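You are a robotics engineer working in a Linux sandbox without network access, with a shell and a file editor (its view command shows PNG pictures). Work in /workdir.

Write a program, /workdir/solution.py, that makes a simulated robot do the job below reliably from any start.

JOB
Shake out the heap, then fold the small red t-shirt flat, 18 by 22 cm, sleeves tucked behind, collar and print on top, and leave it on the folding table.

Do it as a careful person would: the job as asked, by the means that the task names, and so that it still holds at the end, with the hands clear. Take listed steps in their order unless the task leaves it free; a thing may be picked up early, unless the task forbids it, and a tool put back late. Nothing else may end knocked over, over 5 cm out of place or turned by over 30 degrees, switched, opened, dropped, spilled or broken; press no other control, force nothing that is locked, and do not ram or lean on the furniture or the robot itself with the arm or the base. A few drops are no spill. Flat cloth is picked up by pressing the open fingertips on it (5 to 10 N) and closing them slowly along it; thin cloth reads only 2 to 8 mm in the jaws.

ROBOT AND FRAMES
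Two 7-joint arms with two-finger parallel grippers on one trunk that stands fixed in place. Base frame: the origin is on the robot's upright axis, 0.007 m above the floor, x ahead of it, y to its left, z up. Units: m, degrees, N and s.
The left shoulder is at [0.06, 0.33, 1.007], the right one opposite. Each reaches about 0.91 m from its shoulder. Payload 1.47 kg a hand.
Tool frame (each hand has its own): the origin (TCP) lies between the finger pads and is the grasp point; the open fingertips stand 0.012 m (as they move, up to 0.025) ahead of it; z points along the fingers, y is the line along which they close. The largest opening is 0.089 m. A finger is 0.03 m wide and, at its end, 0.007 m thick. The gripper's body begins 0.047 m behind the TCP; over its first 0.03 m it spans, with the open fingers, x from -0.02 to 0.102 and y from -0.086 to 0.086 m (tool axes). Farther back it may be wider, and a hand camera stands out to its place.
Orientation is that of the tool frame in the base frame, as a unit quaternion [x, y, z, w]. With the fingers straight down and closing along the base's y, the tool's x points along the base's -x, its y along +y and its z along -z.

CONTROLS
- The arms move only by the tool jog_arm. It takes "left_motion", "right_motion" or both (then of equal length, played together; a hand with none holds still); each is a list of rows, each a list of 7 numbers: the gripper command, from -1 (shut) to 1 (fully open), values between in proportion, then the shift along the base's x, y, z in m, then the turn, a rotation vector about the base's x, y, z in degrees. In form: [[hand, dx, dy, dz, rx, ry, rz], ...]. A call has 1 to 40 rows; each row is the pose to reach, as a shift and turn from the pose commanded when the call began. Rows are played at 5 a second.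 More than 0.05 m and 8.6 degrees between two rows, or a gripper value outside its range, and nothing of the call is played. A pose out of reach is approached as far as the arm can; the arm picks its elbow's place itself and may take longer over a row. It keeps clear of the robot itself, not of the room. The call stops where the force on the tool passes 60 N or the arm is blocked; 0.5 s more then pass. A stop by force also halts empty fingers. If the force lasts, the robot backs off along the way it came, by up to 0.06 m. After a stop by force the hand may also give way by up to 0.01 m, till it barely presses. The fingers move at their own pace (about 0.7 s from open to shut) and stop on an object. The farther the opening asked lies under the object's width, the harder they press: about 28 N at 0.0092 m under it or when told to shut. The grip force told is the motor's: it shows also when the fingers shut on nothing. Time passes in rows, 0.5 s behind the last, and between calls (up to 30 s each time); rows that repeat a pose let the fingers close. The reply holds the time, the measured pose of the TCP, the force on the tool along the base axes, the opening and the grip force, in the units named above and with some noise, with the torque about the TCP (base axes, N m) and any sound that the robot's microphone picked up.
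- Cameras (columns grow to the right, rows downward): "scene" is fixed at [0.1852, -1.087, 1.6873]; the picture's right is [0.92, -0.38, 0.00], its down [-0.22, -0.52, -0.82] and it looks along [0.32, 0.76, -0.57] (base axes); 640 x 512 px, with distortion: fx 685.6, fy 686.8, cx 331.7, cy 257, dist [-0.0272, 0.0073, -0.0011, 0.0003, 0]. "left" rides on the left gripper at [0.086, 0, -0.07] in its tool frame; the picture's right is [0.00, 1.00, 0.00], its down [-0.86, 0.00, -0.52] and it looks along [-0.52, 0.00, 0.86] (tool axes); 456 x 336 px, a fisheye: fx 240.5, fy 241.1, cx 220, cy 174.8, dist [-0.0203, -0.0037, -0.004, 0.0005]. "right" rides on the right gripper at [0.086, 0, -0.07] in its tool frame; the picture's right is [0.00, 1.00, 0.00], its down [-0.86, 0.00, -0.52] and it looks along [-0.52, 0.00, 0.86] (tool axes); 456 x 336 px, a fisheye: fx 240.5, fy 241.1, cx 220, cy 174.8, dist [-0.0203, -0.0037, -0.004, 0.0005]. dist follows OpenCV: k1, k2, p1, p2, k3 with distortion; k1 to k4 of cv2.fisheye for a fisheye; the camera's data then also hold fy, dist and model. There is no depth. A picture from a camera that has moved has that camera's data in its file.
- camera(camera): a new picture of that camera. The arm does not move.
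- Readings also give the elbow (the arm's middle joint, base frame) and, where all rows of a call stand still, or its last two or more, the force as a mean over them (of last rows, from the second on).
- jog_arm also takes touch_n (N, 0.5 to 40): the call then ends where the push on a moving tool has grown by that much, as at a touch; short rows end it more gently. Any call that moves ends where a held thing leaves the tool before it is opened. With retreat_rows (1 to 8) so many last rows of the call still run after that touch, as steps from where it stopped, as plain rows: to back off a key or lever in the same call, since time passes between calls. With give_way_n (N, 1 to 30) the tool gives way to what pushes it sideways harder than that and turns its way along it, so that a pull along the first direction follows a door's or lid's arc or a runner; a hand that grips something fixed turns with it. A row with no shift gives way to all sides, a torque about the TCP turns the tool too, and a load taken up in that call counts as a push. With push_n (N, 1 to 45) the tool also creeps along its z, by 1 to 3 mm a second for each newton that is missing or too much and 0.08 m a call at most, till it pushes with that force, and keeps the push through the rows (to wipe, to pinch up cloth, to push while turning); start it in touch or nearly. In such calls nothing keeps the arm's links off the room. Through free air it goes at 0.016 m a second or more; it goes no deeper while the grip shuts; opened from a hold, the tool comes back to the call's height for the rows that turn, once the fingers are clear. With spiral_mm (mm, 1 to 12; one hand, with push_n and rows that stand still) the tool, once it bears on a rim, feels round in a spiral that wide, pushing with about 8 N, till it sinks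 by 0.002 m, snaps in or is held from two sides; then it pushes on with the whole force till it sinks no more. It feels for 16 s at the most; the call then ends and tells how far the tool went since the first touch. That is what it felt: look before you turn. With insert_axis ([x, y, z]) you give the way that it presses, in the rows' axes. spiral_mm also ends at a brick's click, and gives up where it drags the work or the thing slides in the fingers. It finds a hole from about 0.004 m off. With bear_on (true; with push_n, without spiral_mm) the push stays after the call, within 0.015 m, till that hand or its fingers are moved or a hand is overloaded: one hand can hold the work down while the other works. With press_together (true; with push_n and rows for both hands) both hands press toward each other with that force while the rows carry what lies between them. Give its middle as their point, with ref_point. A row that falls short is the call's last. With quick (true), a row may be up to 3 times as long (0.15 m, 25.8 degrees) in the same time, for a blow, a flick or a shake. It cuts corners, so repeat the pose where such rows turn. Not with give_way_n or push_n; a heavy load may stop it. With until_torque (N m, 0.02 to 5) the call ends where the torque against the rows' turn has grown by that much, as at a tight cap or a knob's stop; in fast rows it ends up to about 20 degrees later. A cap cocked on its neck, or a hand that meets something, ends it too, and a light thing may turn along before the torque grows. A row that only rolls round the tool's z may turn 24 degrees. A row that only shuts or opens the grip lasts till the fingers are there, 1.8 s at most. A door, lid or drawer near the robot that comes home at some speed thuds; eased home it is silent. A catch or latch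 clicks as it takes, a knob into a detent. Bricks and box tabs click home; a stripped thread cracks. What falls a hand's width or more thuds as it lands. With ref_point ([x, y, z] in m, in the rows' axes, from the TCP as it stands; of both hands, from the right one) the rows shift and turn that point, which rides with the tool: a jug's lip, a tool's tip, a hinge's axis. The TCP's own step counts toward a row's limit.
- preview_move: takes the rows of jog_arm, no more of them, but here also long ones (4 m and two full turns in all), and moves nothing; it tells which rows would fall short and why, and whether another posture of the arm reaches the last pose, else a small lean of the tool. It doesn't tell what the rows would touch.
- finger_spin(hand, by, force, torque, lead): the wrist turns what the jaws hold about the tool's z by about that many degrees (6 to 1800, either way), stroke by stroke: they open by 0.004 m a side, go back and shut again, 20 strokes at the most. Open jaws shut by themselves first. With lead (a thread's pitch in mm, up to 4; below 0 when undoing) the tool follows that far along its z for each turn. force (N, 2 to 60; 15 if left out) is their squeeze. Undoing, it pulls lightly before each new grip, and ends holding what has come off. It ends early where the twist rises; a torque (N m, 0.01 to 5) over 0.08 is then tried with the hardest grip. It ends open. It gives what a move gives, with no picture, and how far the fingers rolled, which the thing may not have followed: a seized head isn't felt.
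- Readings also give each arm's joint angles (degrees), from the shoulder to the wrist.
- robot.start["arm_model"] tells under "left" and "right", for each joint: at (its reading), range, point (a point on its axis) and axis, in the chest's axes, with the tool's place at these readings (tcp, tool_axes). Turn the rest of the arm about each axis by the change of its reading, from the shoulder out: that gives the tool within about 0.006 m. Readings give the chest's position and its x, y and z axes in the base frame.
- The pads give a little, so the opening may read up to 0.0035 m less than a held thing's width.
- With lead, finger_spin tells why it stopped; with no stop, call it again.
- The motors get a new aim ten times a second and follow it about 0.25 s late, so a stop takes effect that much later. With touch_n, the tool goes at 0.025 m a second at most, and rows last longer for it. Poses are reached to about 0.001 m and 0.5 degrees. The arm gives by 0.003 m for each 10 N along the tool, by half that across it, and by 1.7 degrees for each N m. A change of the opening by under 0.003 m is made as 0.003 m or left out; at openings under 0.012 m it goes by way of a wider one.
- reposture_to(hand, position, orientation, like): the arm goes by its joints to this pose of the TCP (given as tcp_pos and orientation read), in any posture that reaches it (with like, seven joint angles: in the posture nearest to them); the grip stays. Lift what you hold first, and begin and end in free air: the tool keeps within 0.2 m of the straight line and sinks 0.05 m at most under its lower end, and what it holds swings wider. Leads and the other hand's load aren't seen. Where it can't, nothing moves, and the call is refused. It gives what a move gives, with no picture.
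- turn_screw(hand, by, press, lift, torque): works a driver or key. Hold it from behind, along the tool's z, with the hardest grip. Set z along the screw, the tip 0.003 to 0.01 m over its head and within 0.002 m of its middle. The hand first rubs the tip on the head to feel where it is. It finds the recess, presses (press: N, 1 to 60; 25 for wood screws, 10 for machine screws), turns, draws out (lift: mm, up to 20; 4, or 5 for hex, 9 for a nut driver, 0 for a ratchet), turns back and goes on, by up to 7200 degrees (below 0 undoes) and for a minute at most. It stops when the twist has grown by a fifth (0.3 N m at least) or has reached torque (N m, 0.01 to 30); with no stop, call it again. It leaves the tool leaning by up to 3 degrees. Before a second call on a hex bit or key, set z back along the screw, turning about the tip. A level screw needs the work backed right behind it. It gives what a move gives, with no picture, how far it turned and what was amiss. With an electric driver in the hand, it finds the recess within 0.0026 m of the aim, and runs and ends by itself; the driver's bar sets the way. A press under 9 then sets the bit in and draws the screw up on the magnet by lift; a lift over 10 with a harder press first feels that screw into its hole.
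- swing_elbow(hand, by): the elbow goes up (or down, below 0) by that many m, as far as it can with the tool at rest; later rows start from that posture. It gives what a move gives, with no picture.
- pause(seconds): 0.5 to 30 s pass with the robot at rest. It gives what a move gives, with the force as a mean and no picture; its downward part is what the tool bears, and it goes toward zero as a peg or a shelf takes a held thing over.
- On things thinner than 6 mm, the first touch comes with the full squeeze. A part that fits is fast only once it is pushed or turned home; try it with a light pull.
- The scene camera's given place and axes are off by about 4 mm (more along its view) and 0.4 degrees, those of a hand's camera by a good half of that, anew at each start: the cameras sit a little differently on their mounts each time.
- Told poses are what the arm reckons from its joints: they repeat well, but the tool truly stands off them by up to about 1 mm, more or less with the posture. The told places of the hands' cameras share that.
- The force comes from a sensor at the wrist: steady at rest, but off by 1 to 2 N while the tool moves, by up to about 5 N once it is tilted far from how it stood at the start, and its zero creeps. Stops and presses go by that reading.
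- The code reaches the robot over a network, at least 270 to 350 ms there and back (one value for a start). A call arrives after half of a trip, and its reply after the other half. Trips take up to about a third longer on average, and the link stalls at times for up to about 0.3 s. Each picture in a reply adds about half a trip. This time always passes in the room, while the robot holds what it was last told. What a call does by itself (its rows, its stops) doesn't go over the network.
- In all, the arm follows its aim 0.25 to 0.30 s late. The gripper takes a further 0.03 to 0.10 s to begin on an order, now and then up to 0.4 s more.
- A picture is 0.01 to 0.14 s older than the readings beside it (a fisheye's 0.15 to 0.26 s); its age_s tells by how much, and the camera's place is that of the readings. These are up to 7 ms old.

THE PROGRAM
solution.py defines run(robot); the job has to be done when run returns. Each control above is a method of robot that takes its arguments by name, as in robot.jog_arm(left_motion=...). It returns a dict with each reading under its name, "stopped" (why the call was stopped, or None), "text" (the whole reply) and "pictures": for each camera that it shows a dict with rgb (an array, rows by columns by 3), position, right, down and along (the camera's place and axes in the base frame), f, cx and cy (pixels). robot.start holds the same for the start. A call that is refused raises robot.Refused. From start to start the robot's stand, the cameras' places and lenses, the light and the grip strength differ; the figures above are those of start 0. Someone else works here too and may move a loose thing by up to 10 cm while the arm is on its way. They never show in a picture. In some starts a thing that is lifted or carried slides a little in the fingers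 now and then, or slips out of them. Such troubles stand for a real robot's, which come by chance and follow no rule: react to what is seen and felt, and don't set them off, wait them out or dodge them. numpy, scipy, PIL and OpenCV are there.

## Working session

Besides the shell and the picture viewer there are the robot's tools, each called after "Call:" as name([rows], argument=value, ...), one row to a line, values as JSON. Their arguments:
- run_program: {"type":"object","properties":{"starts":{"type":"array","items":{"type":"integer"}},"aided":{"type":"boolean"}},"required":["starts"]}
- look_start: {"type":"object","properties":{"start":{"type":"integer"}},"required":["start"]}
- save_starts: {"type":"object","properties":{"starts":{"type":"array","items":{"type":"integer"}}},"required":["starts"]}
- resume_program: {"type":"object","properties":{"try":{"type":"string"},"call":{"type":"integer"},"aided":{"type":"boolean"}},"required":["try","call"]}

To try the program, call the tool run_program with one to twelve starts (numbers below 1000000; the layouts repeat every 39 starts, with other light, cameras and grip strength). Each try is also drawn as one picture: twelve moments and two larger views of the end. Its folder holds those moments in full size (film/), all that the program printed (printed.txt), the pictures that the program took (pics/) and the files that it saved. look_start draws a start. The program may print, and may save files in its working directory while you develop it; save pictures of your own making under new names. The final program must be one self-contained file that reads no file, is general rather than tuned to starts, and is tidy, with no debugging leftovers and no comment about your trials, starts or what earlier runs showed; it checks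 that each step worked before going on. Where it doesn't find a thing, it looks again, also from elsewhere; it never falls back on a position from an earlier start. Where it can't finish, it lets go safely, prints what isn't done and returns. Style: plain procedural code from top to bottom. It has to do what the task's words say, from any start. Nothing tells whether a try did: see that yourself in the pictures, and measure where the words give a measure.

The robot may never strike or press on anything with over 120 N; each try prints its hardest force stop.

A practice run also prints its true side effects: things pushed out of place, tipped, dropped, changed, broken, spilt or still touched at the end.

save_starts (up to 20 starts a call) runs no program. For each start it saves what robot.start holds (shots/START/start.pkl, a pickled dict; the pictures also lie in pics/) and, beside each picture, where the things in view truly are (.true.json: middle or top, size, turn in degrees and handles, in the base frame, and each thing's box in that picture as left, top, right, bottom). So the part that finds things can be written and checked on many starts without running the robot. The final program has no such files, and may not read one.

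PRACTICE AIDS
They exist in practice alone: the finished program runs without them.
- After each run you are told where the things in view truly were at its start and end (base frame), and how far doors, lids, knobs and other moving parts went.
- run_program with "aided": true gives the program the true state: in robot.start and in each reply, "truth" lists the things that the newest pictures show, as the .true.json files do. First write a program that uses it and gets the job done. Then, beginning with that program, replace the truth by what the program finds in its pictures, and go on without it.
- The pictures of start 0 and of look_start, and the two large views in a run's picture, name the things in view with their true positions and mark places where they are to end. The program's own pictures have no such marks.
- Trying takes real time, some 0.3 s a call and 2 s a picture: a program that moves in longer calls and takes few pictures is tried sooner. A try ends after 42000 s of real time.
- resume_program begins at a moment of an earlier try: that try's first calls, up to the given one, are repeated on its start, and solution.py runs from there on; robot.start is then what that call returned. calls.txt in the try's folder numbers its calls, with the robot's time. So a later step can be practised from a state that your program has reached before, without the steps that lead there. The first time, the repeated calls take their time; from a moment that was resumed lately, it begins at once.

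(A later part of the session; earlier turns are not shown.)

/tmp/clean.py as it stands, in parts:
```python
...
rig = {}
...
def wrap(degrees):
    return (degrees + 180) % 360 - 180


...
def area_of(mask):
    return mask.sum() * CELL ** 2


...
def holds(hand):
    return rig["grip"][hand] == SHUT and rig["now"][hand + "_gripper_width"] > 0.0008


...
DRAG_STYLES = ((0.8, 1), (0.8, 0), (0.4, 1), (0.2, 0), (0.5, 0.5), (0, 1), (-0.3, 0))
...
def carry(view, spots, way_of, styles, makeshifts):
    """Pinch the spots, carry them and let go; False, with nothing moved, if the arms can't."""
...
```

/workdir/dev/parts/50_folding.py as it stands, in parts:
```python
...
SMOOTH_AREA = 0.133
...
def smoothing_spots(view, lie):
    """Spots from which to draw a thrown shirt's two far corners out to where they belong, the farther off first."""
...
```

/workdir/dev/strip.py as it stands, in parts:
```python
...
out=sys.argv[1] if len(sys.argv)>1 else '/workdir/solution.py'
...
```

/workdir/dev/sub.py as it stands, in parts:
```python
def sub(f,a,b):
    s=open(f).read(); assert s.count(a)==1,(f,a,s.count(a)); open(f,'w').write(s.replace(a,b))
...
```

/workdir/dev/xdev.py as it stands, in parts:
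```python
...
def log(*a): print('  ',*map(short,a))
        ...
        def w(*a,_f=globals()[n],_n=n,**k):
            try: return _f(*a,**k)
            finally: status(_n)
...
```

```bash
cd /workdir/dev; cat parts/50_folding.py
```

```text
# ---------------------------------------------------------------- folding

HALF_STRIP = WIDTH / 2 - 0.01
CAR_BELOW_COLLAR = 0.14
SMOOTH_AREA = 0.133
DRAG_STYLES = ((0.8, 1), (0.8, 0), (0.4, 1), (0.2, 0), (0.5, 0.5), (0, 1), (-0.3, 0))


def fold_way(spot, point, tool, lean):
    """Waypoints that carry a pinch over in an arc. The wrist leans ahead, so that the cloth's edge falls forward."""
    way, shares = unit(spot["travel"]), np.array([0, 0.06, 0.2, 0.4, 0.6, 0.8, 0.94, 1])
    roll = at(across(way), 0) * (0 if lean is None else np.radians(lean) - np.arcsin(-tool[:2, 2] @ way))
    last = turn(roll) @ tool
    clearance = np.interp(np.linalg.norm(spot["travel"]), [0.06, 0.2], [0.01, 0.022]) + 0.012 * abs(last[2, 1])
    end = at(point[:2] + spot["travel"] + 0.02 * (tool - last)[:2, 2], pinch_height(last) + clearance)
    arcs = 2 * np.sqrt(shares * (1 - shares))
    heights = np.maximum(spot["apex"] * arcs, spot["rise"] * (1 - shares ** 2))
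    return [(point + share * (end - point) + [-spot["sway"] * arc ** 2, 0, height], turn(share * roll) @ tool, None)
            for share, arc, height in zip(shares, arcs, heights)]


def drag_way(spot, point, tool, style):
    """Waypoints that drag a pinch along its path. The style tells by what shares the wrist turns along and straightens up."""
    turning, straightening = style
    upright, way = turn_between(tool, fingers_down(yaw_of(tool))), []
    for share, (shift, angle) in zip(np.linspace(0, 1, len(spot["path"])), spot["path"]):
        turned = turn(np.radians(turning * angle) * UP) @ turn(share * straightening * upright) @ tool
        way.append((at(point[:2] + shift + 0.02 * (tool - turned)[:2, 2], pinch_height(turned) + 0.012), turned, None))
    return way


def carrying(spots, way_of, styles, begin):
    """Rows that carry the pinches in the first of the styles that the arms can do."""
    return first(plan({hand: way_of(spot, begin[hand]["point"], begin[hand]["tool"], style)
                       for hand, spot in spots.items()}, begin, step=0.03, margin=0.006) for style in styles)


def way_to_carry(spots, way_of, styles):
    return approach(spots, lambda state: carrying(spots, way_of, styles, state))


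def carry(view, spots, way_of, styles, makeshifts):
    """Pinch the spots, carry them and let go; False, with nothing moved, if the arms can't."""
    way = way_to_carry(spots, way_of, styles)
    log("carry", {hand: (spot["point"], spot.get("travel"), spot.get("rise")) for hand, spot in spots.items()}, styles, bool(way) or rig["why"])
    if way:
        pinch(view, spots, way)
        perform(carrying(spots, way_of, styles + makeshifts, posture()), "carry the cloth")
        let_go(spots, {hand: spot["stroke"] for hand, spot in spots.items()})
    return bool(way)


def fold(view, options, last_resort=True):
    """Fold by the first of these sets of spots that the arms can manage; with the wrists leaning back as a last resort."""
    choices = [(spots, leans) for spots in options for leans in ((45, 25), (8, None, -8))]
    choices += [(spots, (-25,)) for spots in options if last_resort]
    return any(carry(view, spots, fold_way, leans, (None, 0, -20, -40)) for spots, leans in choices)


def measured(lie, points):
    """How far points lie from the hem toward the collar, and to the left of the shirt's middle line."""
    return spun(points - lie["hem"], -lie["angle"]).T


def rim_spot(view, tip):
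    """The point to pinch at a tip of the shirt's rim."""
    inward = unit(MAP[view["shirt"] & (np.linalg.norm(MAP - tip, axis=-1) < 0.04)].mean(0) - tip)
    return np.maximum(tip + 0.011 * inward, SAFELY_ON)


def pulling_spot(point, shift):
    return {"point": point, "closing": bearing(shift), "opening": 0.037, "stroke": 0.035 * unit(shift),
            "path": [(0 * shift, 0), (shift, 0)], "shift": shift}


def smoothing_spots(view, lie):
    """Spots from which to draw a thrown shirt's two far corners out to where they belong, the farther off first."""
    rim, spots = outline(view["shirt"]), []
    for corner, side in itertools.product(("sleeve", "hem"), (1, -1)):
        points = on_cut(lie, rim) * [1, side]
        tip = np.argmax(points @ heading(60 if corner == "sleeve" else 135))
        if corner == "sleeve":
            narrow = max(HALF_CUT["armpit"][1] - points[abs(points[:, 0] - 0.15) < 0.02, 1].max(initial=0), 0)
            off = np.array([max((HALF_CUT[corner] - points[tip] - [0, narrow]) @ [1, 0.55], 0) + 0.012, narrow + 0.025])
        else:
            off = np.clip(HALF_CUT[corner] - points[tip], [-1, 0], [0, 1]) + [-0.012, 0.012]
        point, shift = rim_spot(view, rim[tip]), spun(off.clip(-0.09, 0.09) * [1, side], lie["angle"])
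        shift = np.clip(point + shift, np.minimum(point, SAFELY_ON), np.maximum(point, [0.3, 0.14])) - point
        if placed(lie, np.multiply(HALF_CUT[corner], [1, side]))[0] > 0 and np.linalg.norm(shift) > 0.032:
            spots.append({**pulling_spot(point, shift), "corner": (corner, side)})
    return sorted(spots, key=lambda spot: -np.linalg.norm(spot["shift"]))


def smooth_out(view, lie):
    """Draw out one corner of a shirt that was thrown onto its face but lies creased; False if that is of no use."""
    thrown = rig["thrown"]
    as_thrown = thrown and lie["sure"] and abs(wrap(lie["angle"] - thrown["angle"])) < 30
    if as_thrown and not lie["face_up"] and not holds(rig["far"]) and 0.085 < area_of(view["shirt"]) < SMOOTH_AREA:
        for spot in smoothing_spots(view, thrown):
            if spot["corner"] not in rig["smoothed"] and carry(view, {rig["near"]: spot}, drag_way, DRAG_STYLES[1::-1], ()):
                log("smooth", spot["corner"], spot["shift"])
                rig["smoothed"].append(spot["corner"])
                return True
    return False


def flap_spots(view, lie):
    """Spots from which to fold in what stands out beside the strip: sleeves, a short one first, then hem corners."""
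    rim = outline(view["shirt"])
    rim = rim[(rim[:, 0] < 0.04) | (rim[:, 1] < 0.16)]  # no pinch right by the towel warmer
    along, aside = measured(lie, rim)
    edges = [np.median(np.append(aside[(abs(along - 0.3) < 0.08) & (side * aside > 0)], side)) for side in (1, -1)]
    creases = [edge - np.sign(edge) * HALF_STRIP for edge in edges if abs(edge) < 0.125]
    middle, spots = np.mean(creases or 0), []
    for sleeve, side in itertools.product((True, False), (1, -1)):
        tip = np.argmax(np.where(along > 0.2, side * aside + 0.2 * along, -1) if sleeve else
                        np.where(along < 0.16, side * aside - 0.15 * along, -1))
        point, way = rim_spot(view, rim[tip]), heading(lie["angle"] - 90 * side)
        flap = side * (measured(lie, point)[1] - middle) - HALF_STRIP
        travel = max(2 * flap + np.interp(flap, [0.1, 0.155], [0.012, -0.04]), 0.1) if sleeve else 2 * flap + 0.034
        if side * (aside[tip] - middle) > HALF_STRIP + (0.033 if sleeve else 0.02):
            spots.append({"point": point, "closing": lie["angle"] + 90, "opening": 0.035,
                          "travel": max(travel, 0.05) * way, "stroke": 0.04 * way, "rise": 0.005, "sway": 0,
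                          "apex": 0.01 + travel / 4, "sleeve": sleeve, "long": flap > 0.12})
    log("edges", edges, [spot["travel"] for spot in spots])
    return sorted(spots, key=lambda spot: (not spot["sleeve"], spot["long"], len(pinch_tools(rig["near"], spot))))


def flap_options(lie, spot):
    """The spot for either hand. A corner of the hem that is out of reach is taken a little way up the side."""
    return [{hand: {**spot, "point": spot["point"] + shift * heading(lie["angle"])}}
            for shift in ((0,) if spot["sleeve"] else (0, 0.025, 0.05)) for hand in (rig["near"], rig["far"])]


def ready_to_fold(view, lie, lenience):
    """Whether the shirt lies flat on its face, with its sleeves and hem within reach."""
    if not lie["sure"] or lie["face_up"] or area_of(view["shirt"]) < 0.126 - 0.013 * lenience:
        return False
    marks = np.array([(0.05, 0.154, 0.04), (0.13, 0.153, 0.018), (0.2, 0.152, 0.018), (0.395, 0.11, 0.016),
                      (0.41, 0.07, 0.014), (0.0, 0.09, 0.03), (0.0, 0.0, 0.03), (0.33, 0.17, 0.045)])
    off = cKDTree(lie["rim"]).query([placed(lie, marks[:, :2] * [1, side]) for side in (1, -1)])[0]
    log("marks", *[" ".join(str(round(1000 * value)) for value in row) for row in off])
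    sleeve_out = off[:, -1].max() > 0.018
    return np.all(off < marks[:, 2]) and sleeve_out and all(
        any(way_to_carry(spots, fold_way, (25, None, -25)) for spots in flap_options(lie, spot))
        for spot in flap_spots(view, lie))


def fold_flap(view, lie, spot):
    options = flap_options(lie, spot)
    if not fold(view, options[:2]) and not fold(view, options[2:]):
        raise Hindered("could not reach the shirt's side")


def strip_lie(view, lie):
    """The lie set along the middle of the strip that is left once both sides are folded in."""
    along, aside = measured(lie, MAP[view["shirt"]])
    slope, offset = np.polyfit(along, aside, 1)
    return {"hem": lie["hem"] + spun([along.max() - LENGTH, offset], lie["angle"]), "size": 1.0,
            "angle": lie["angle"] + np.degrees(np.arctan(slope))}


def strip_corners(view, lie):
    """Points just inside the strip's corners, in the shirt's own axes: the shoulders, then the hem's ends."""
    rim = measured(lie, outline(view["shirt"])).T
    return np.array([rim[np.argmax(rim @ [end, 1.2 * side])] - [0.01 * end, 0.01 * side]
                     for end in (1, -1) for side in (1, -1)])


def halving_spots(lie, corners, rise):
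    """Spots for both hands at the strip's shoulders. Lifting them by `rise` draws the hem nearer, for a shorter way.

    A way that leads past the towel warmer sways out from it."""
    drawn, way = np.interp(rise, [0.01, 0.19, 0.233], [0, 0.105, 0.15]), -heading(lie["angle"])
    points = np.maximum(placed(lie, corners[:2]) + 0.005 * rig["setbacks"] * way, SAFELY_ON)
    ends = points + np.outer(2 * (measured(lie, points)[0] - LENGTH + HEIGHT) - 0.018 - drawn, way)
    order = min([0, 1], [1, 0], key=lambda order: crowding(*points[order]) + crowding(*ends[order]))
    sway = 0.07 if ends[:, 1].max() > 0.2 else 0
    return {hand: {"point": points[i], "closing": lie["angle"], "tilt": 22, "opening": 0.035, "rise": rise, "sway": sway,
                   "travel": ends[i] - points[i], "apex": 0.14, "stroke": 0.05 * way} for hand, i in zip(HANDS, order)}


def fold_in_half(view, lie, rises):
    """Carry both shoulders over to the hem; False, with nothing moved, if the hands can't from here."""
    return fold(view, [halving_spots(lie, strip_corners(view, lie), rise) for rise in rises], len(rises) > 1)


def strip_goals(lie):
    """Lies along the table's front, as far toward the near arm as the far hand can follow."""
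    side, near, far = SIDE[rig["far"]], shoulder(rig["near"])[:2], shoulder(rig["far"])[:2]
    track = np.column_stack([np.full(40, FRONT + 0.04), np.linspace(-0.28, 0.135, 40)])[::int(side)] - far
    within = (np.linalg.norm(track, axis=1) < 0.82) & (side * unit(track) @ across(near - far) > 0.175)
    limit, goals = far[1] + track[within.argmax(), 1], []
    for toward_far, slant, shift in itertools.product((False, True), (10, 0, 20), (0, 0.03, -0.03, 0.06)):
        angle = side * (90 - slant if toward_far else -90 - slant)
        reach = LENGTH / 2 * heading(angle)[1]
        middle = min(limit + side * (abs(reach) - 0.02), 0.2 - reach) + side * shift
        goal = {"hem": np.array([FRONT + 0.022 - spun(STRIP, angle)[:, 0].min(), middle - reach]),
                "angle": angle, "size": 1.0}
        if placed(goal, STRIP)[:, 1].min() > RIGHT + 0.02 and not UNDER_WARMER[cell_of(placed(goal, STRIP))].any():
            goals.append(goal)
    return [goal for goal in goals if abs(wrap(goal["angle"] - lie["angle"] + 40 * side)) < 100]


def dragging_spots(lie, goal, corners):
    """Pairs of spots at the strip's two ends from which it can be dragged to the goal; leading corners first."""
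    spin, middle = wrap(goal["angle"] - lie["angle"]), np.array([LENGTH / 2, 0])
    shares = np.linspace(0, 1, 8)
    paths = np.array([(1 - share) * placed(lie, middle) + share * placed(goal, middle)
                      + spun(corners - middle, lie["angle"] + share * spin) for share in shares])
    paths[1:] += np.maximum(SAFELY_ON - 0.02 - paths[1:].min(1, keepdims=True), 0)
    inward = unit(paths[:, [1, 0, 3, 2]] - paths)
    pushing = (np.diff(paths, axis=0) * inward[1:]).sum(2).clip(0).sum(0) * [6, 6, 2, 2]
    options = []
    for pair in itertools.permutations(range(4), 2):
        reach = max(np.linalg.norm(paths[:, i] - shoulder(hand)[:2], axis=1).max() for hand, i in zip(HANDS, pair))
        if pair[0] // 2 != pair[1] // 2 and reach < 0.87:
            cost = max(crowding(*step) for step in paths[:, pair]) + pushing[list(pair)].sum()
            options.append((cost, {hand: {"point": np.maximum(paths[0, i], SAFELY_ON), "closing": lie["angle"] + 90,
                                          "opening": 0.035, "stroke": 0.035 * unit(paths[-1, i] - paths[-1, i ^ 1]),
                                          "path": list(zip(paths[:, i] - paths[0, i], shares * spin))}
                                   for hand, i in zip(HANDS, pair)}))
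    return [spots for cost, spots in sorted(options, key=lambda option: option[0])[:4]]


def tug_spot(view, goal):
    """A spot on the strip's rim from which one hand can draw it, unturned, toward the goal."""
    rim, middle = outline(view["shirt"]), MAP[view["shirt"]].mean(0)
    shift = np.maximum(placed(goal, [LENGTH / 2, 0]) - middle, SAFELY_ON - rim.min(0))
    return pulling_spot(rim[np.argmax(unit(rim - middle) @ shift)] - 0.012 * unit(shift), shift)


def swivel(view, lie, rises):
    """Drag the strip to where both hands can fold it in half, or a part of the way; gives how it should lie then."""
    corners = strip_corners(view, lie)
    workable = (goal for leans in ((None, 25, 0), (-25,)) for rise in rises for goal in strip_goals(lie)[:6]
                if way_to_carry(halving_spots(goal, corners, rise), fold_way, leans))

    def dragged(goal):
        log("goal", goal)
        return any(carry(view, spots, drag_way, DRAG_STYLES[:4], DRAG_STYLES[4:])
                   for spots in dragging_spots(lie, goal, corners))

    goal = first(goal for goal in itertools.islice(workable, 3) if dragged(goal))
    if goal:
        return goal
    for goal in strip_goals(lie)[:1]:
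        spot, spin = tug_spot(view, goal), wrap(goal["angle"] - lie["angle"])
        if np.linalg.norm(spot["shift"]) > 0.03 and carry(view, {rig["near"]: spot}, drag_way, DRAG_STYLES[:2], ()):
            return {**lie, "hem": lie["hem"] + spot["shift"]}
        halfway = {**lie, "hem": (lie["hem"] + goal["hem"]) / 2, "angle": lie["angle"] + spin / 2}
        if abs(spin) > 20 and dragged(halfway):
            return halfway
    raise Hindered("could not bring the shirt's shoulders within reach")


def pat(point, closing):
    """Press lightly on the folded shirt with the open fingertips, if the near hand can get there."""
    hand = rig["near"]
    for _, tool in pinch_tools(hand, {"point": point, "closing": closing})[:8]:
        on_table = pinch_height(tool) + 0.0125 * tool[2, 2]
        over = route({hand: (at(point, 0.1), tool, WIDE)})
        rows = over and plan({hand: [(at(point, on_table + 0.035), None, None, 2)]}, over[-1])
        if rows:
            perform(over + rows, "reach the folded shirt", quick=True)
            perform(plan({hand: [(at(point, on_table), None, None)]}, step=0.005, margin=0), "pat the fold", touch_n=4)
            return let_go([hand])
    log("no pat", point, rig["why"])
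    return None


def box_round(rim, angle):
    """The smallest rectangle round a rim, turned about like `angle`: its turn, its middle, its length and width."""
    angle = min(angle + np.arange(-20, 21), key=lambda angle: np.ptp(spun(rim, -angle), axis=0).prod())
    points = spun(rim, -angle)
    return angle, spun((points.min(0) + points.max(0)) / 2, angle), np.ptp(points, axis=0)


def flaw_of(view, lie, lenience):
    """What is wrong with the folded shirt; None if nothing is. `lenience` runs from 0 to 1."""
    eye, packet = to_table(view["picture"]["position"]), morph(view["shirt"], cv2.MORPH_CLOSE, 0.03)
    red, yellow = -np.diff(view["tone"]).transpose(2, 0, 1)
    inner = morph(packet, cv2.MORPH_ERODE, 0.006)
    printed, car = inner & (red < 0.6 * np.median(red[packet])), inner & (yellow > np.median(yellow[packet]) + 0.45)
    if area_of(car) < 0.0008 or area_of(printed) < 0.006 - 0.0012 * lenience:
        log("rect", area_of(printed) * 1e4)
        return "the print does not lie open on top"
    rim, car = [eye[:2] + (points - eye[:2]) * (1 - z / eye[2]) for points, z in ((outline(packet), 0.01), (MAP[car], 0.026))]
    angle, middle, (length, width) = box_round(rim, lie["angle"])
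    car = spun(car - middle, -angle)
    aside, short = abs(np.percentile(car[:, 1], [1, 99]).mean()), length / 2 + np.median(car[:, 0]) - CAR_BELOW_COLLAR
    filled = cv2.contourArea(rim.astype(np.float32)) / (length * width)
    log("rect", width, length, filled, area_of(printed) * 1e4, aside, short)
    if max(abs(length - HEIGHT), abs(width - WIDTH)) > 0.02 + 0.012 * lenience:
        return f"the fold is off size, {100 * width:.0f} by {100 * length:.0f} cm"
    if filled < 0.82 - 0.07 * lenience or aside > 0.018 + 0.012 * lenience:
        return "the fold is lopsided"
    if abs(short - 0.004) > 0.022 + 0.02 * lenience:
        return "the collar does not lie at the end of the fold"
    if area_of(packet & ~ON_TABLE) > 0.0015:
        return "the shirt hangs over the table's edge"
    return None
```

```bash
cd /workdir/dev; cat parts/30_handling.py; cat brief.py; cat e20.py; cat mk.py; cat wt.sh
```

```text
# ---------------------------------------------------------------- looking and pinching

SAFELY_ON = np.array([FRONT, RIGHT]) + 0.016


class Hindered(Exception):
    """A step could not be carried out; the shirt has to be looked at again."""


class Spoilt(Hindered):
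    """The fold came out wrong; the shirt has to be shaken out again."""


def perform(rows, what, **options):
    if not rows:
        raise Hindered("found no safe way to " + what)
    if play(rows, **options)["stopped"] and "touch_n" not in options:
        raise Hindered("was stopped trying to " + what)


def parking_poses(hand):
    toward = outward(hand, np.array([0.0, -0.1]))
    for aside, radius in itertools.product((30, 15, 0, -15), (0.32, 0.4)):
        point = at(shoulder(hand)[:2] + radius * heading(toward + SIDE[hand] * aside), 0.24)
        yield point, fingers_down(outward(hand, point)), WIDE


def lookout_poses(hand, nearest, y):
    """Poses from which the hand's camera sees the table from x = `nearest` on, past its own fingers."""
    for aside, x, z in itertools.product((0, 0.05, 0.1), np.arange(0.0, -0.3, -0.04), (0.66, 0.62, 0.56)):
        tool = fingers_down(0, 39 - np.degrees(np.arctan2(x - nearest, z)))
        point = np.array([x, y + SIDE[hand] * aside, z]) - tool @ HAND_CAMERA
        if wrist_span(hand, point, tool) < WRIST_REACH - 0.005:
            yield point, tool, WIDE


def picture_by(camera):
    return rig["robot"].camera(camera=camera)["pictures"][camera]


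def photograph(camera):
    return top_view(camera, picture_by(camera))


def view_from(nearest, y):
    """Raise the near hand over the table and take its picture. The far arm parks, unless it holds the shirt."""
    near, far = rig["near"], rig["far"]
    poses = {} if holds(far) else {far: list(parking_poses(far))}
    poses[near] = list(lookout_poses(near, nearest, y))
    rows = first(route(dict(zip(poses, some))) for some in itertools.product(*[each[:6] for each in poses.values()]))
    if rows:
        perform(rows + rows[-1:], "look at the table", quick=True)
    for hand, options in () if rows else poses.items():
        single = first(route({hand: pose}, detours=10) for pose in options)
        if single:
            perform(single + single[-1:], "look at the table", quick=True)
        elif not any(unwind(hand, point, tool) for point, tool, _ in options) and hand == near:
            raise Hindered("found no safe way to look at the table")
    view = photograph(near)
    for hand in poses:
        if abs(rig["now"][hand + "_joint angles"][2]) > (12 if rig["setbacks"] or hand == far else 28):
            any(unwind(hand, point, tool) for point, tool, _ in parking_poses(hand))
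    return view


def look(y):
    """The table from above with the shirt marked; a second picture fills in what the first one misses."""
    view = view_from(FRONT - 0.03, np.clip(y + (0, 0, 0.15, -0.1)[rig["setbacks"] % 4], -0.17, 0.1))
    shirt = shirt_cells(view)
    cut = morph(shirt, cv2.MORPH_DILATE, 0.004) & ~view["seen"] & ~UNDER_WARMER
    if holds(rig["far"]):
        cut &= np.linalg.norm(MAP - tcp_of(rig["far"])[:2], axis=-1) > 0.2
    if cut.sum() > 30:
        x, y = MAP[cut].mean(0)
        other = view_from(FRONT + (0.1 if x > 0.1 else -0.1), np.clip(y, -0.15, 0.12))
        view["tone"] = np.where(view["seen"][..., None], view["tone"], other["tone"])
        view["seen"] |= other["seen"]
        shirt = shirt_cells(view)
    if area_of(shirt) < 0.008:
        raise Hindered("could not find the shirt on the table")
    return {**view, "shirt": shirt}


def turn_camera_out(hand):
    """Roll the wrist to the middle of its range, which brings the camera to the far side of the hand."""
    joints = posture()[hand]["joints"]
    halfway = turn(-0.45 * np.radians(joints[6]) * arm_pose(hand, joints)[3][6]) @ tool_of(hand)
    ways = ([((point + tcp_of(hand)) / 2 + 0.04 * UP, halfway, None), (point + 0.08 * UP, tool, None)]
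            for point, tool, _ in parking_poses(hand))
    perform(first(plan({hand: way}, margin=0.03, **BRISK) for way in ways), "turn the hand", quick=True)


def feel_table(pictures):
    """Touch a bare place of the table with the near hand; gives the top's height in the base frame."""
    hand, cloth = rig["near"], np.any([cloth_cells(top_view(*picture)) for picture in pictures.items()], axis=0)
    places = sorted(itertools.product((0.0, 0.1), (-0.26, -0.15, 0.0)),
                    key=lambda place: (np.linalg.norm(MAP[cloth] - place, axis=1) < 0.15).sum())
    rows = first(route({hand: (at(place, 0.06), fingers_down(outward(hand, np.array(place))), grip_for(0.03))})
                 for place in places)
    perform(rows, "reach the table", quick=True)
    rows = plan({hand: [(at(tcp_of(hand), -0.005), None, None)]}, step=0.004, margin=-1)
    if not rows or not play(rows, touch_n=4)["stopped"]:
        raise Hindered("did not feel the table where it was seen")
    height = rig["origin"][2] + tcp_of(hand)[2] - pinch_height(tool_of(hand)) + 0.0003 * force_of(hand)[2]
    log("felt", height - ORG[2], force_of(hand))
    let_go([hand])
    return height


def find_table():
    """Fix the table's frame: roughly from the first pictures, then its height by touch and its edges from above."""
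    robot, pictures = rig["robot"], rig["start"]["pictures"]
    for _ in range(3):
        found = locate_table(list(pictures.values()), np.arange(0.76, 0.95, 0.01), TABLE_EDGES)
        if found:
            break
        back_and_up = [[WIDE, -0.02, 0, 0.04, 0, 0, 0]] * 2
        note(robot.jog_arm(left_motion=back_and_up, right_motion=back_and_up))
        pictures = {camera: picture_by(camera) for camera in pictures}
    else:
        raise Hindered("could not find the shirt and the table")
    set_frame(*found)
    rig["near"], rig["far"] = sorted(HANDS, key=lambda hand: np.linalg.norm(shoulder(hand)[:2] - [0, -0.05]))
    for hand in (rig["far"], rig["near"]):
        turn_camera_out(hand)
    height = feel_table(pictures)
    set_frame(rig["yaw"], at(rig["origin"], height))
    above = view_from(FRONT - 0.06, -0.07)["picture"]
    found = locate_table([above], np.array([height]), TABLE_EDGES[:2])
    if found and np.linalg.norm(found[1] - rig["origin"]) < 0.04:
        set_frame(*found)


def pinch_height(tool):
    """Height of the TCP at which the shut fingertips touch the table."""
    return -0.0245 * tool[2, 2] + 0.015 * abs(tool[2, 0])


def pinch_tools(hand, spot):
    """(cost, tool axes) of the ways to set both fingertips on the table at a spot, best first."""
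    options, point = [], at(spot["point"], 0.04)
    best_tilt = spot.get("tilt", 0) + 15 * (rig["setbacks"] % 3)
    for aside, tilt in itertools.product(range(0, 360, 15), (0, 15, 30, 42, 52, 60, -20, -35)):
        yaw, askew = spot["closing"] + 90 + aside, abs(wrap(2 * aside)) / 2
        twist = abs(wrap(yaw - outward(hand, spot["point"])))
        tool = fingers_down(yaw, tilt)
        if twist > 130 or not 0.17 < wrist_span(hand, point, tool) < WRIST_REACH - 0.01:
            continue
        balls = gripper_balls(point, tool, SHUT)
        forearm = balls[0] + np.outer([0.08, 0.16], [*-heading(outward(hand, balls[0])), 0.3, 0.1])
        if room_gap(np.vstack([balls, forearm])) > 0.02:
            options.append((0.22 * askew + 0.7 * abs(abs(tilt) - best_tilt) + 0.003 * twist ** 2, tool))
    return sorted(options, key=lambda option: option[0])


def descent(spots, tools, begin, margin):
    """Rows down to just over the spots. The tips of tilted fingers land ahead of the TCP, which stays back for that."""
    ways = {}
    for hand, tool in tools.items():
        ahead = max(0.0, 0.0225 * np.linalg.norm(tool[:2, 2]) + 0.015 * tool[2, 2])
        point, grip = spots[hand]["point"] - ahead * unit(tool[:2, 2]), grip_for(spots[hand]["opening"])
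        ways[hand] = [(at(point, z), tool, grip, 2) for z in (0.085, pinch_height(tool) + 0.016)]
    return plan(ways, begin, margin=margin, **BRISK)


def pinch_postures(hand, spot):
    """(cost, the arm's state, its spheres) of the ways in which an arm can stand at a spot."""
    options, point = [], at(spot["point"], 0.035)
    for cost, tool in pinch_tools(hand, spot):
        joints = plain_posture(hand, point, tool)
        if joints is not None and room_gap(arm_balls(hand, joints)) > 0.01:
            options.append((cost, {"point": point, "tool": tool, "joints": joints, "grip": SHUT},
                            arm_balls(hand, joints)))
    return options


def approach(spots, goes_on, begin=None, tries=25):
    """Rows that bring each hand's camera over its spot, and the tool axes to pinch with.

    `goes_on` plans, from the arms' state at the pinch, what is to follow; that has to be possible too."""
    begin, failed = {**(begin or posture()), "spare": 1}, np.empty((0, len(spots), 3, 3))
    choices = itertools.product(*[pinch_postures(hand, spot) for hand, spot in spots.items()])
    for choice in sorted(choices, key=lambda choice: sum(option[0] for option in choice)):
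        _, arms, balls = zip(*choice)
        tools = {hand: arm["tool"] for hand, arm in zip(spots, arms)}
        untried = np.any(np.linalg.norm(failed - list(tools.values()), axis=(2, 3)) > 0.6, axis=1).all()
        if not untried or len(balls) == 2 and arms_gap(*balls) < 0.018:
            continue
        rows = goes_on({**begin, **dict(zip(spots, arms))}) and first(
            route({hand: (at(spots[hand]["point"] - (tool @ over)[:2], 0.125), tool, WIDE) for hand, tool in tools.items()},
                  begin, detours) for over, detours in ((0.8 * HAND_CAMERA, 0), ([0, 0, 0.04], 2)))
        down = rows and descent(spots, tools, rows[-1], 0.012)
        if down and goes_on(down[-1]):
            return rows, tools
        blamed = [tool * (np.nan if rig["at fault"] == [OTHER[hand]] and len(tools) == 2 else 1) for hand, tool in tools.items()]
        failed = np.append(failed, [blamed], axis=0)
        if len(failed) >= tries:
            break
    return None


def holds(hand):
    return rig["grip"][hand] == SHUT and rig["now"][hand + "_gripper_width"] > 0.0008


def check_hold(hands):
    if not all(holds(hand) for hand in hands):
        raise Hindered("lost hold of the cloth")


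def come_down(view, spots, way):
    """Check the spots from close above and lower the fingertips to them."""
    if not way:
        raise Hindered("found no safe way to reach the shirt")
    rows, tools = way
    perform(rows + 2 * rows[-1:], "reach the shirt", quick=True)
    tolerance = (0.3 if area_of(view["shirt"]) < 0.06 else 0.15) + 0.08 * rig["setbacks"]
    for hand, spot in spots.items():
        close = photograph(hand)
        shift, wrong = tip_shift(close, spot["point"]) if holds(rig["near"]) else local_shift(view, close, spot["point"])
        if wrong > tolerance:
            raise Hindered("found the shirt moved")
        log("shift", shift, wrong)
        spot["point"] = np.maximum(spot["point"] + shift, SAFELY_ON)
    perform(descent(spots, tools, posture(), 0.002), "come down on the shirt", quick=True)


def pinch(view, spots, way):
    """Press the open fingertips on the spots and close them slowly along the cloth."""
    come_down(view, spots, way)
    closing = {hand: [(None, None, None, 5), (tcp_of(hand) + 0.001 * UP, None, SHUT, 5), (None, None, SHUT)]
               for hand in spots}
    perform(plan(closing, margin=-1), "pinch the cloth", push_n=8, insert_axis=[0, 0, -1])
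    check_hold(spots)


def leaving_ways(hand, stroke):
    """Ways to open the fingers a little, stroke the freed edge flat and draw them up, best first."""
    point, tool, opened = tcp_of(hand), tool_of(hand), max(rig["grip"][hand], grip_for(0.028))
    homeward, ways = -at(heading(outward(hand, point)), 0), []
    styles = [(1, 0), (1, 15), (1, 30), (0.6, 20), (0.6, -10)] * bool(np.any(stroke)) + [(0, 0)]
    for (share, swing), (back, rise) in itertools.product(styles, ((0, 0.11), (0.06, 0.09), (-0.04, 0.05))):
        swung = turn(np.radians(-swing) * at(across(unit(stroke)), 0)) @ tool
        over = point + share * at(stroke, 0.01) + 0.02 * (tool - swung)[:, 2]
        ways.append([(point + 0.001 * UP, None, opened, 2), (over, swung, None, 2),
                     (over + back * homeward + rise * UP, None, None)])
    return ways


def leaving_rows(hands, strokes=None):
    """Rows that release the cloth; `strokes` tells for each hand which way its edge has to fall."""
    ways = {hand: leaving_ways(hand, strokes[hand] if strokes else np.zeros(2)) for hand in hands}
    picks, state = sorted(itertools.product(*[range(len(some)) for some in ways.values()]), key=sum), posture()
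    rows = first(plan({hand: ways[hand][i] for hand, i in zip(hands, pick)}, margin=0.0) for pick in picks)
    if strokes: log("stroke", *[np.linalg.norm((rows[-3][hand]["point"] - tcp_of(hand))[:2]) for hand in hands if rows])
    return rows or [{"moving": hands, **{hand: {**state[hand], "point": tcp_of(hand) + rise * UP, "grip": grip_for(0.03)}
                                         for hand in hands}} for rise in (0, 0, 0.02, 0.04)]


def let_go(hands, strokes=None):
    perform(leaving_rows(hands, strokes), "let go")
"""one line per run"""
import sys,re
import numpy as np
M={'H':(0,.155),'A':(.247,.152),'C':(.233,.196),'T':(.315,.246),'S':(.378,.15),'N':(.42,.048)}
def name(g):
    d,k=min((np.hypot(g[0]-x,abs(g[1])-y),k) for k,(x,y) in M.items()); return (k if d<0.06 else '?')+'rl'[int(g[1]>0)]
for d in sorted(sys.argv[1:] if __name__=="__main__" else [],key=lambda d:int(d.split('start')[-1])):
    out=[];pend=None;n=0;t=''
    for l in open(d+'/log.txt'):
        w=l.split()
        if not w: continue
        if w[0]=='==': out.append(f"|{w[3][1:]}"); t=w[2]; n=0
        elif w[0]=='pair':
            m=re.search(r'(\[\[.*\]\])',l); pend=''.join(map(name,eval(m.group(1)))) if m else 'CREASE' if 'crease' in l else '??'; pend='-'*n+pend+'*'*('held' in l); n+=1
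        elif w[0]=='single' and w[-1]=='True': pend='1'
        elif w[0]=='carry': out.append(('SW' if 'None None' in l else 'S'+l.split(')}')[0][-4:] if l.count(':(')==2 else 'F'+l.split('{')[1][0]) if w[-1]=='True' else '.')
        elif len(w)>1 and w[1]=='pinch' and pend: out.append(pend+('s' if l.count(']w')==1 else '')); pend=None
        elif w[0]=='HINDERED': out.append('!<'+' '.join(w[1:]).replace('found no safe way to','nw')[:50]+'>')
        elif w[0] in('exp','no','rect','GONE','STOPPED','done','Not','The','CAP','short') or 'Error' in w[0]: out.append(l.strip()[:60])
    print(d.split('start')[-1],t,' '.join(out))
CAP1,CAP2,WALL=1500,1700,8000
def variant(): pass
_flaw=flaw_of
def flaw_of(view,lie,slack):
    photograph('scene'); f=_flaw(view,lie,0); print('done' if not f else 'Not',f)
    try: close_look(MAP[view['shirt']].mean(0))
    except Hindered as e: log('exp',*str(e).split(),rig['why'])
    return f or ('again' if time.time()-rig['w']<5500 else None)
import sys
from util import *
D={}
for i in range(39):
    R,o=true_frame(i); D[i]=(np.degrees(np.arctan2(R[1,0],R[0,0])).item(),o.tolist(),load(i)['left_tcp_pos'])
src=''.join(open(f).read() for f in sorted(glob.glob('parts/[1-8]*.py')))
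open('/workdir/solution.py','w').write(src+open('xdev.py').read()+open('xexp.py').read()+f"\nDEV={D!r}\n"+open(sys.argv[1]).read())
#!/bin/bash
rm -rf /tmp/fake/w_start*; export OMP_NUM_THREADS=1 OPENBLAS_NUM_THREADS=1
echo "$@" | xargs -n1 -P2 timeout 280 python3 world.py
python3 brief.py /tmp/fake/w_start*
```

```bash
cd /workdir/dev; cat sub.py; cat t96.py; cat xdev.py; cat xexp.py | head -120; cat e16.py; cat ew.py
```

```text
def sub(f,a,b):
    s=open(f).read(); assert s.count(a)==1,(f,a,s.count(a)); open(f,'w').write(s.replace(a,b))
def cut(f,a,b,new):
    s=open(f).read(); i=s.index(a); j=s.index(b,i+1) if b else len(s); open(f,'w').write(s[:i]+new+s[j:])
M,V,R,H,S,F=['parts/'+n+'.py' for n in('10_motion','20_vision','25_shirt','30_handling','40_shaking','50_folding')]
"""known edge throws: t96.py stands batches"""
from tops import *
import dv
def stand(n):
    n%=39
    return 'C' if n in(7,20,29) else 'D' if n in(2,11,17) else 'B' if n in(3,5,6,10,13,16,18,22,23,24,27,31,32,33,36) else 'A'
ims=[];lab=[]
for d in sorted(sum([glob.glob(f'../runs/{p}_start*') for p in sys.argv[2:]],[]),key=lambda d:stand(int(d.split('start')[-1]))):
    n=int(d.split('start')[-1]); L=open(d+'/log.txt').read().split('\n'); J=jogs(d)
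    if stand(n) not in sys.argv[1]: continue
    for i,l in enumerate(L):
        m=re.match(r'\s*laid ([\d.]+) True',l); o=[x.split() for x in L[i:] if x.startswith('==')]
        if not m or not o: continue
        g=np.array(eval(re.search(r'(\[\[.*\]\])',[x for x in L[:i] if x.strip().startswith('pair')][-1])[1]))
        if hung(g,CUT)[:,0].min()<-0.07 or float(o[0][3])>0.89: continue
        v=view_of(glob.glob(f'{d}/{o[0][1]}_*')[0]); v['shirt']=shirt_cells(v); t=rig['now']['t']
        rig['now']=[a for a,k,b in J if b['t']<t and a['left_gripper_width']<0.015 and a['right_gripper_width']<0.015][-1]; th=thrown_lie(g)
        lie=recognise(v,th); im=draw(v,None,True)
        if lie['sure']: cv2.polylines(im,[np.array([px(p) for p in placed(lie,CUT)])],True,(0,160,0) if not lie['face_up'] else (200,0,200),1)
        if lie['sure'] and not lie['face_up'] and abs(wrap(lie['angle']-th['angle']))<30:
            cv2.polylines(im,[np.array([px(p) for p in placed(th,CUT)])],True,(150,150,150),1)
            for k,s in enumerate(smoothing_spots(v,th)): cv2.arrowedLine(im,px(s['point']),px(s['point']+s['shift']),(255,0,0) if k else (0,0,0),2)
        ims.append(crop(im)); lab.append(f"{stand(n)}{n} {o[0][3]} {lie['score']:.2f}"+'U'*int(th['face_up']))
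tile(ims,11,175,labels=lab)

# ================= development harness
import pickle, time, builtins
def print(*a,**k):
    with open('log.txt','a') as f: builtins.print(*a,**k,file=f)
def short(v):
    if isinstance(v,np.ndarray): return str(v.round(3).tolist()) if v.size<=4 else '.'
    if isinstance(v,(float,np.floating)): return f'{v:.3f}'
    if isinstance(v,dict): return '{'+' '.join(f'{k}:{short(x)}' for k,x in v.items())+'}'
    if isinstance(v,(list,tuple)): return '('+' '.join(map(short,v))+')' if len(v)<6 else '.'
    return str(v)[:40]
def log(*a): print('  ',*map(short,a))
def status(tag=''):
    r=rig['now']
    print(f"{r['t']:.0f}s/{time.time()-rig['w']:.0f}",tag,*[f"{h[0]}{short(tcp_of(h))}w{r[h+'_gripper_width']*1000:.1f}" for h in HANDS if rig['grip'][h]<0])
def traced(*names):
    for n in names:
        def w(*a,_f=globals()[n],_n=n,**k):
            try: return _f(*a,**k)
            finally: status(_n)
        globals()[n]=w
class Spy:
    def __init__(s,r): s.r=r; s.start=r.start; s.Refused=r.Refused
    def __getattr__(s,n): return getattr(s.r,n)
    def jog_arm(s,**k):
        t=rig['now']['t']; r=s.r.jog_arm(**k); keep=lambda d:{a:b for a,b in d.items() if a.startswith(('left_','right_')) or a in('t','stopped')}
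        with open('jogs.pk','ab') as f: pickle.dump((keep(rig['now']),k,keep(r)),f)
        if r['stopped'] and 'as was asked' not in r['stopped']: print('  STOPPED',r['stopped'])
        for l in r['text'].split('\n'):
            if l and not l.startswith(('t:','left_','right_','chest','left joints','right joints','stops so','hardest','stopped in')): print('  >',l)
        return r
    def reposture_to(s,**k):
        print('  reposture',k['hand'],rig['now'][k['hand']+'_joint angles'],np.round(k['like']),rig['now']['t']); r=s.r.reposture_to(**k); print('    ->',r[k['hand']+'_joint angles'],r['t'],r['stopped']); return r
    def camera(s,camera):
        r=s.r.camera(camera=camera); rig['n']+=1
        if 'axes' not in rig: return r
        t=[t for t in r.get('truth',[]) if 'shirt' in t['name']]
        rig['truth']={k:(to_table(v) if k in('centre','corners','own_corners','neck') else v) for k,v in t[0].items()} if t else None
        tag='scene' if camera=='scene' else 'top' if tcp_of(camera)[2]>0.35 else 'near'
        pickle.dump(dict(pic=r['pictures'][camera],R=rig['axes'],o=rig['origin'],truth=rig['truth'],tag=tag,memo=rig.get('memo'),start={k:rig['start'][k] for k in('arm_model','chest position','chest axes')},r={k:v for k,v in rig['now'].items() if k not in('pictures','text','arm_model')}),open(f"s{rig['n']:03d}_{tag}_{camera}.pkl",'wb'))
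        if tag=='top': print(f"== s{rig['n']:03d} {rig['now']['t']:.0f}s",rig['truth'] and rig['truth']['lies_open'],rig['truth'] and round(rig['truth'].get('top_z',0)-rig['origin'][2],3))
        return r
class Cap(Exception): pass
_step,_find,_run=next_step,find_table,run
def next_step(attempt):
    rig['memo']=dict(attempt)
    if rig['now']['t']>(CAP2 if attempt['lie'] else CAP1) or time.time()-rig['w']>WALL+(400 if attempt['lie'] else 0): look(-0.07); raise Cap()
    return _step(attempt)
def find_table():
    if 'flat' in dir(rig['robot'].r):
        set_frame(YAW,ORG); rig["near"], rig["far"] = sorted(HANDS, key=lambda hand: np.linalg.norm(shoulder(hand)[:2] - [0, -0.05]))
        for h in(rig['far'],rig['near']): turn_camera_out(h)
        feel_table(rig['start']['pictures'])
    else: _find()
    log('frame',NO,rig['yaw']-YAW,(rig['origin']-ORG)@rig['axes'])
def run(robot):
    global YAW,ORG,NO
    NO=min(DEV,key=lambda i:np.linalg.norm(np.array(DEV[i][2])-robot.start.get('left_tcp_pos',0)))
    YAW,ORG,_=DEV[NO]; rig.update(n=0,w=time.time(),why=None); variant()
    try: _run(Spy(robot))
    except Cap: print('CAP')
    except Exception:
        import traceback; print(traceback.format_exc()[-900:])
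traced('pinch','stretch','let_go')

def close_look(c,dy=0.0,z=0.30):
    near=rig['near']
    def poses():
        for dx,yaw in itertools.product((0,-0.04,0.04),(0,-30,30)):
            tool=fingers_down(yaw,39-np.degrees(np.arctan2(0.15+dx,z)))
            yield at(c+[dx,dy],z)-tool@HAND_CAMERA,tool,WIDE
    rows=first(route({near:p}) for p in poses()); perform(rows and rows+2*rows[-1:],'look closely',quick=True)
    v=photograph(near); t=rig['truth']; print(f"  close s{rig['n']:03d} {rig['now']['t']:.0f}s",t and round(t.get('top_z',0)-rig['origin'][2],3)); return {**v,'shirt':shirt_cells(v)}
CAP1,CAP2,WALL=900,1100,6000
def variant(): pass
_flaw=flaw_of
def flaw_of(*a):
    photograph('scene'); f=_flaw(*a); print('done' if not f else 'Not',f); return f
CAP1,CAP2,WALL=250,450,6000
def variant(): pass
_flaw=flaw_of
def flaw_of(*a):
    photograph('scene'); f=_flaw(*a); print('done' if not f else 'Not',f); return f
```

```bash
cd /workdir/dev; python3 - <<'E'
from sub import *
sub(F,'''    as_thrown = thrown and lie["sure"] and abs(wrap(lie["angle"] - thrown["angle"])) < 30
    if as_thrown and not lie["face_up"] and not holds(rig["far"]) and 0.085 < area_of(view["shirt"]) < SMOOTH_AREA:
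        for spot in smoothing_spots(view, thrown):
            if spot["corner"] not in rig["smoothed"] and carry(view, {rig["near"]: spot}, drag_way, DRAG_STYLES[1::-1], ()):
                log("smooth", spot["corner"], spot["shift"])
                rig["smoothed"].append(spot["corner"])
                return True
    return False
''','''    if not thrown or thrown["face_up"] or not lie["sure"] or lie["face_up"] or holds(rig["far"]):
        return False
    if abs(wrap(lie["angle"] - thrown["angle"])) > 30 or not 0.085 < area_of(view["shirt"]) < SMOOTH_AREA:
        return False
    for spot in smoothing_spots(view, thrown):
        due = spot["corner"] not in rig["smoothed"]
        if due and carry(view, {rig["near"]: spot}, drag_way, DRAG_STYLES[1::-1], ()):
            log("smooth", spot["corner"], spot["shift"])
            rig["smoothed"].append(spot["corner"])
            return True
    return False
''')
sub('brief.py','''        elif w[0]=='carry':''','''        elif w[0]=='smooth': out[-1]='TUG'+w[1][1]+w[2][0]
        elif w[0]=='pass': out.append('PASS' if w[-1]=='True' else 'nopass')
        elif w[0]=='carry':''')
E
python3 mk.py ew.py; ./wt.sh 20 29 7 2; python3 strip.py /tmp/clean.py
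```

```text
2 207s |.14 1s |.23 1s |.4 -?? |.71 |.71 PASS HlHrs |.5 |.88 Fr |.67 Fr |.47 . . SW |.47 . S.010 |.24 |.24 rect 0.175 0.210 0.939 83.800 0.005 -0.009 done None The shirt is shaken out and folded, and lies on the table wi
7 262s |.21 1s |.37 -?? |.66 NlTr* |.9 PASS HlHrs |.59 |.59 !<lost track of the hem (right reach [0.007, 0.173, > |.59 |.59 1s |.26 1s |.43 ?? |.64 HrNl* |.65 HlHr |.92 HrCl |.75 HrNr |.79 1s |.45 CAP
20 255s |.22 1s |.35 ?? |.57 NlCl* |.85 nopass 1s |.43 ?? |.71 HlTl* |.88 HlHr |.88 Fr |.68 Fr |.47 . . . . SW |.47 . . . . . . . . S.233 |.33 |.33 rect 33.040 Not the print does not lie open on top !<the print does not lie open on top (right room [-0> |.33 CAP
29 259s |.17 1s |.43 ??s |.61 HrTl* |.62 HrNr |.74 HrCl |.7 HrNl |.62 HlHr |.86 HrTl |.68 HrNr* |.74 1s |.42 ?? |.67 CAP
unused []
1811 lines; long: [938, 1436, 1697]
```

```bash
cd /workdir/dev; grep -n -B6 -A14 "pass" /tmp/fake/w_start7/log.txt | cut -c1-220 | head -70; grep -n -B8 -A3 " pass" /tmp/fake/w_start20/log.txt | cut -c1-220; cat /tmp/fake/w_start29/log.txt | grep -E "^==|pair|laid|lie" | cut -c1-200 | sed -n 8,40p
```

```text
32-76s/6 let_go l[-0.195, 0.179, 0.162]w28.0 r[-0.195, -0.199, 0.162]w28.0
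33-== s010 78s 0.9 -0.859
34-  reposture left [-10.8, -39.7, 33.9, 122.2, 20.9, 92.2, -23.2] [ 40. -30.   1. 123.   0.  87.  -0.] 78.4
35-    -> [39.8, -30.2, 0.5, 123.3, 0.3, 87.0, -0.3] 78.4 None
36-   lie 1.782 True up 162.834 [0.198, -0.017] 0.998 area 0.137
37-   pair 1.372 [0.235, 0.125] [0.147, -0.154] [[0.007, 0.146], [0.009, -0.146]] 
38:   pass [-0.1, 0.358] True
39-   shift [0.002, 0.002] 0.006
40-86s/7 pinch r[0.237, 0.127, 0.046]w3.0
41-   stroke 0.041
42-91s/7 let_go r[-0.11, 0.398, 0.16]w28.0
43-== s012 94s 0.59 -0.859
44-== s013 95s 0.59 -0.859
45-   HINDERED lost track of the hem (right reach [0.007, 0.173, 0.083])
46-== s014 97s 0.59 -0.859
47-== s015 98s 0.59 -0.859
48-  reposture right [-7.4, -9.2, 12.2, 66.3, -8.6, 112.1, 39.9] [-65. -30.  -1. 123.  -0.  87.   0.] 98.2
49-    -> [-65.4, -30.2, -0.9, 123.2, -0.5, 87.0, 0.5] 98.2 None
50-   lie 0.198 False down 161.902 [0.126, 0.031] 1.003 area 0.089
51-   single 5.145 [0.017, 0.241] False
52-   single 5.036 [0.025, 0.192] True
30-   laid 0.206 True False [0.1, 0.0] ([-0.115, 0.08] 0.000)
31-   stroke 0.043 0.043
32-74s/4 let_go l[-0.14, 0.214, 0.16]w28.0 r[-0.14, -0.054, 0.16]w28.0
33-== s010 76s 0.85 -0.857
34-  reposture left [-6.8, -39.6, 33.8, 122.6, 20.8, 91.8, -23.0] [ 43. -30.   1. 124.   0.  87.  -0.] 76.5
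35-    -> [43.4, -30.3, 0.6, 123.6, 0.3, 86.7, -0.3] 76.5 None
36-   lie 1.319 True up 123.568 [0.171, -0.095] 0.980 area 0.116
37-   pair 1.390 [0.285, -0.01] [0.047, -0.169] [[0.007, 0.146], [0.007, -0.146]] 
38:   pass [-0.1, 0.338] (right room [-0.085, 0.184, 0.105])
39-   single 3.578 [0.285, -0.01] True
40-   shift [0.002, 0.0] 0.009
41-84s/6 pinch r[0.287, -0.01, 0.045]w3.0
   lie 1.040 True up -44.548 [-0.223, 0.057] 0.980 area 0.090
   pair 2.390 [-0.115, 0.147] [-0.121, -0.317] [[0.0, -0.149], [0.343, 0.198]] held
   laid 0.483 True False [0.12, 0.0] ([-0.115, -0.05] 0.000)
== s012 87s 0.62 -0.843
   lie 1.133 True up -43.654 [-0.219, 0.09] 0.972 area 0.094
   pair 3.305 [-0.113, 0.186] [0.1, -0.141] [[0.011, -0.147], [0.401, -0.055]] 
   laid 0.413 True False [0.12, 0.0] ([-0.115, -0.02] 0.000)
== s017 108s 0.74 -0.843
   lie 1.034 True down -103.860 [0.028, 0.152] 0.966 area 0.113
   pair 2.955 [-0.111, 0.177] [0.151, -0.121] [[0.009, -0.146], [0.244, 0.191]] 
   laid 0.420 True False [0.12, 0.0] ([-0.115, -0.02] 0.000)
== s023 130s 0.7 -0.843
   lie 1.350 True up -34.588 [-0.201, 0.07] 0.967 area 0.107
   pair 3.301 [-0.113, 0.181] [0.089, -0.19] [[0.01, -0.146], [0.4, 0.051]] 
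   laid 0.445 True False [0.12, 0.0] ([-0.115, -0.03] 0.000)
== s028 152s 0.62 -0.843
   lie 0.903 True up -116.449 [0.016, 0.129] 0.968 area 0.093
   pair 0.109 [-0.114, 0.183] [0.138, 0.059] [[0.011, 0.146], [0.009, -0.144]] 
   laid 0.309 True True [0.08, 0.0] ([-0.14, -0.1] 0.000)
== s032 175s 0.86 -0.843
   lie 1.793 True up 0.395 [-0.173, -0.093] 0.964 area 0.130
   pair 3.236 [-0.166, 0.047] [0.129, -0.317] [[0.008, -0.146], [0.312, 0.234]] 
   laid 0.487 True False [0.12, 0.0] ([-0.115, -0.06] 0.000)
== s038 197s 0.68 -0.843
   lie 1.140 True up -38.948 [-0.207, 0.07] 0.966 area 0.102
   pair 2.403 [-0.115, 0.179] [0.127, -0.135] [[0.0, -0.149], [0.402, -0.052]] held
   laid 0.416 True False [0.12, 0.0] ([-0.115, -0.02] 0.000)
== s042 219s 0.74 -0.843
   lie 1.017 True down -103.560 [0.024, 0.154] 0.967 area 0.112
== s044 237s 0.42 -0.843
   lie 0.411 False up -128.027 [0.028, 0.103] 0.981 area 0.062
   pair -1.810 [-0.098, 0.166] [0.014, -0.273] None 
   laid 0.469 False False [0.12, 0.0] ([-0.115, -0.08] 0.000)
```

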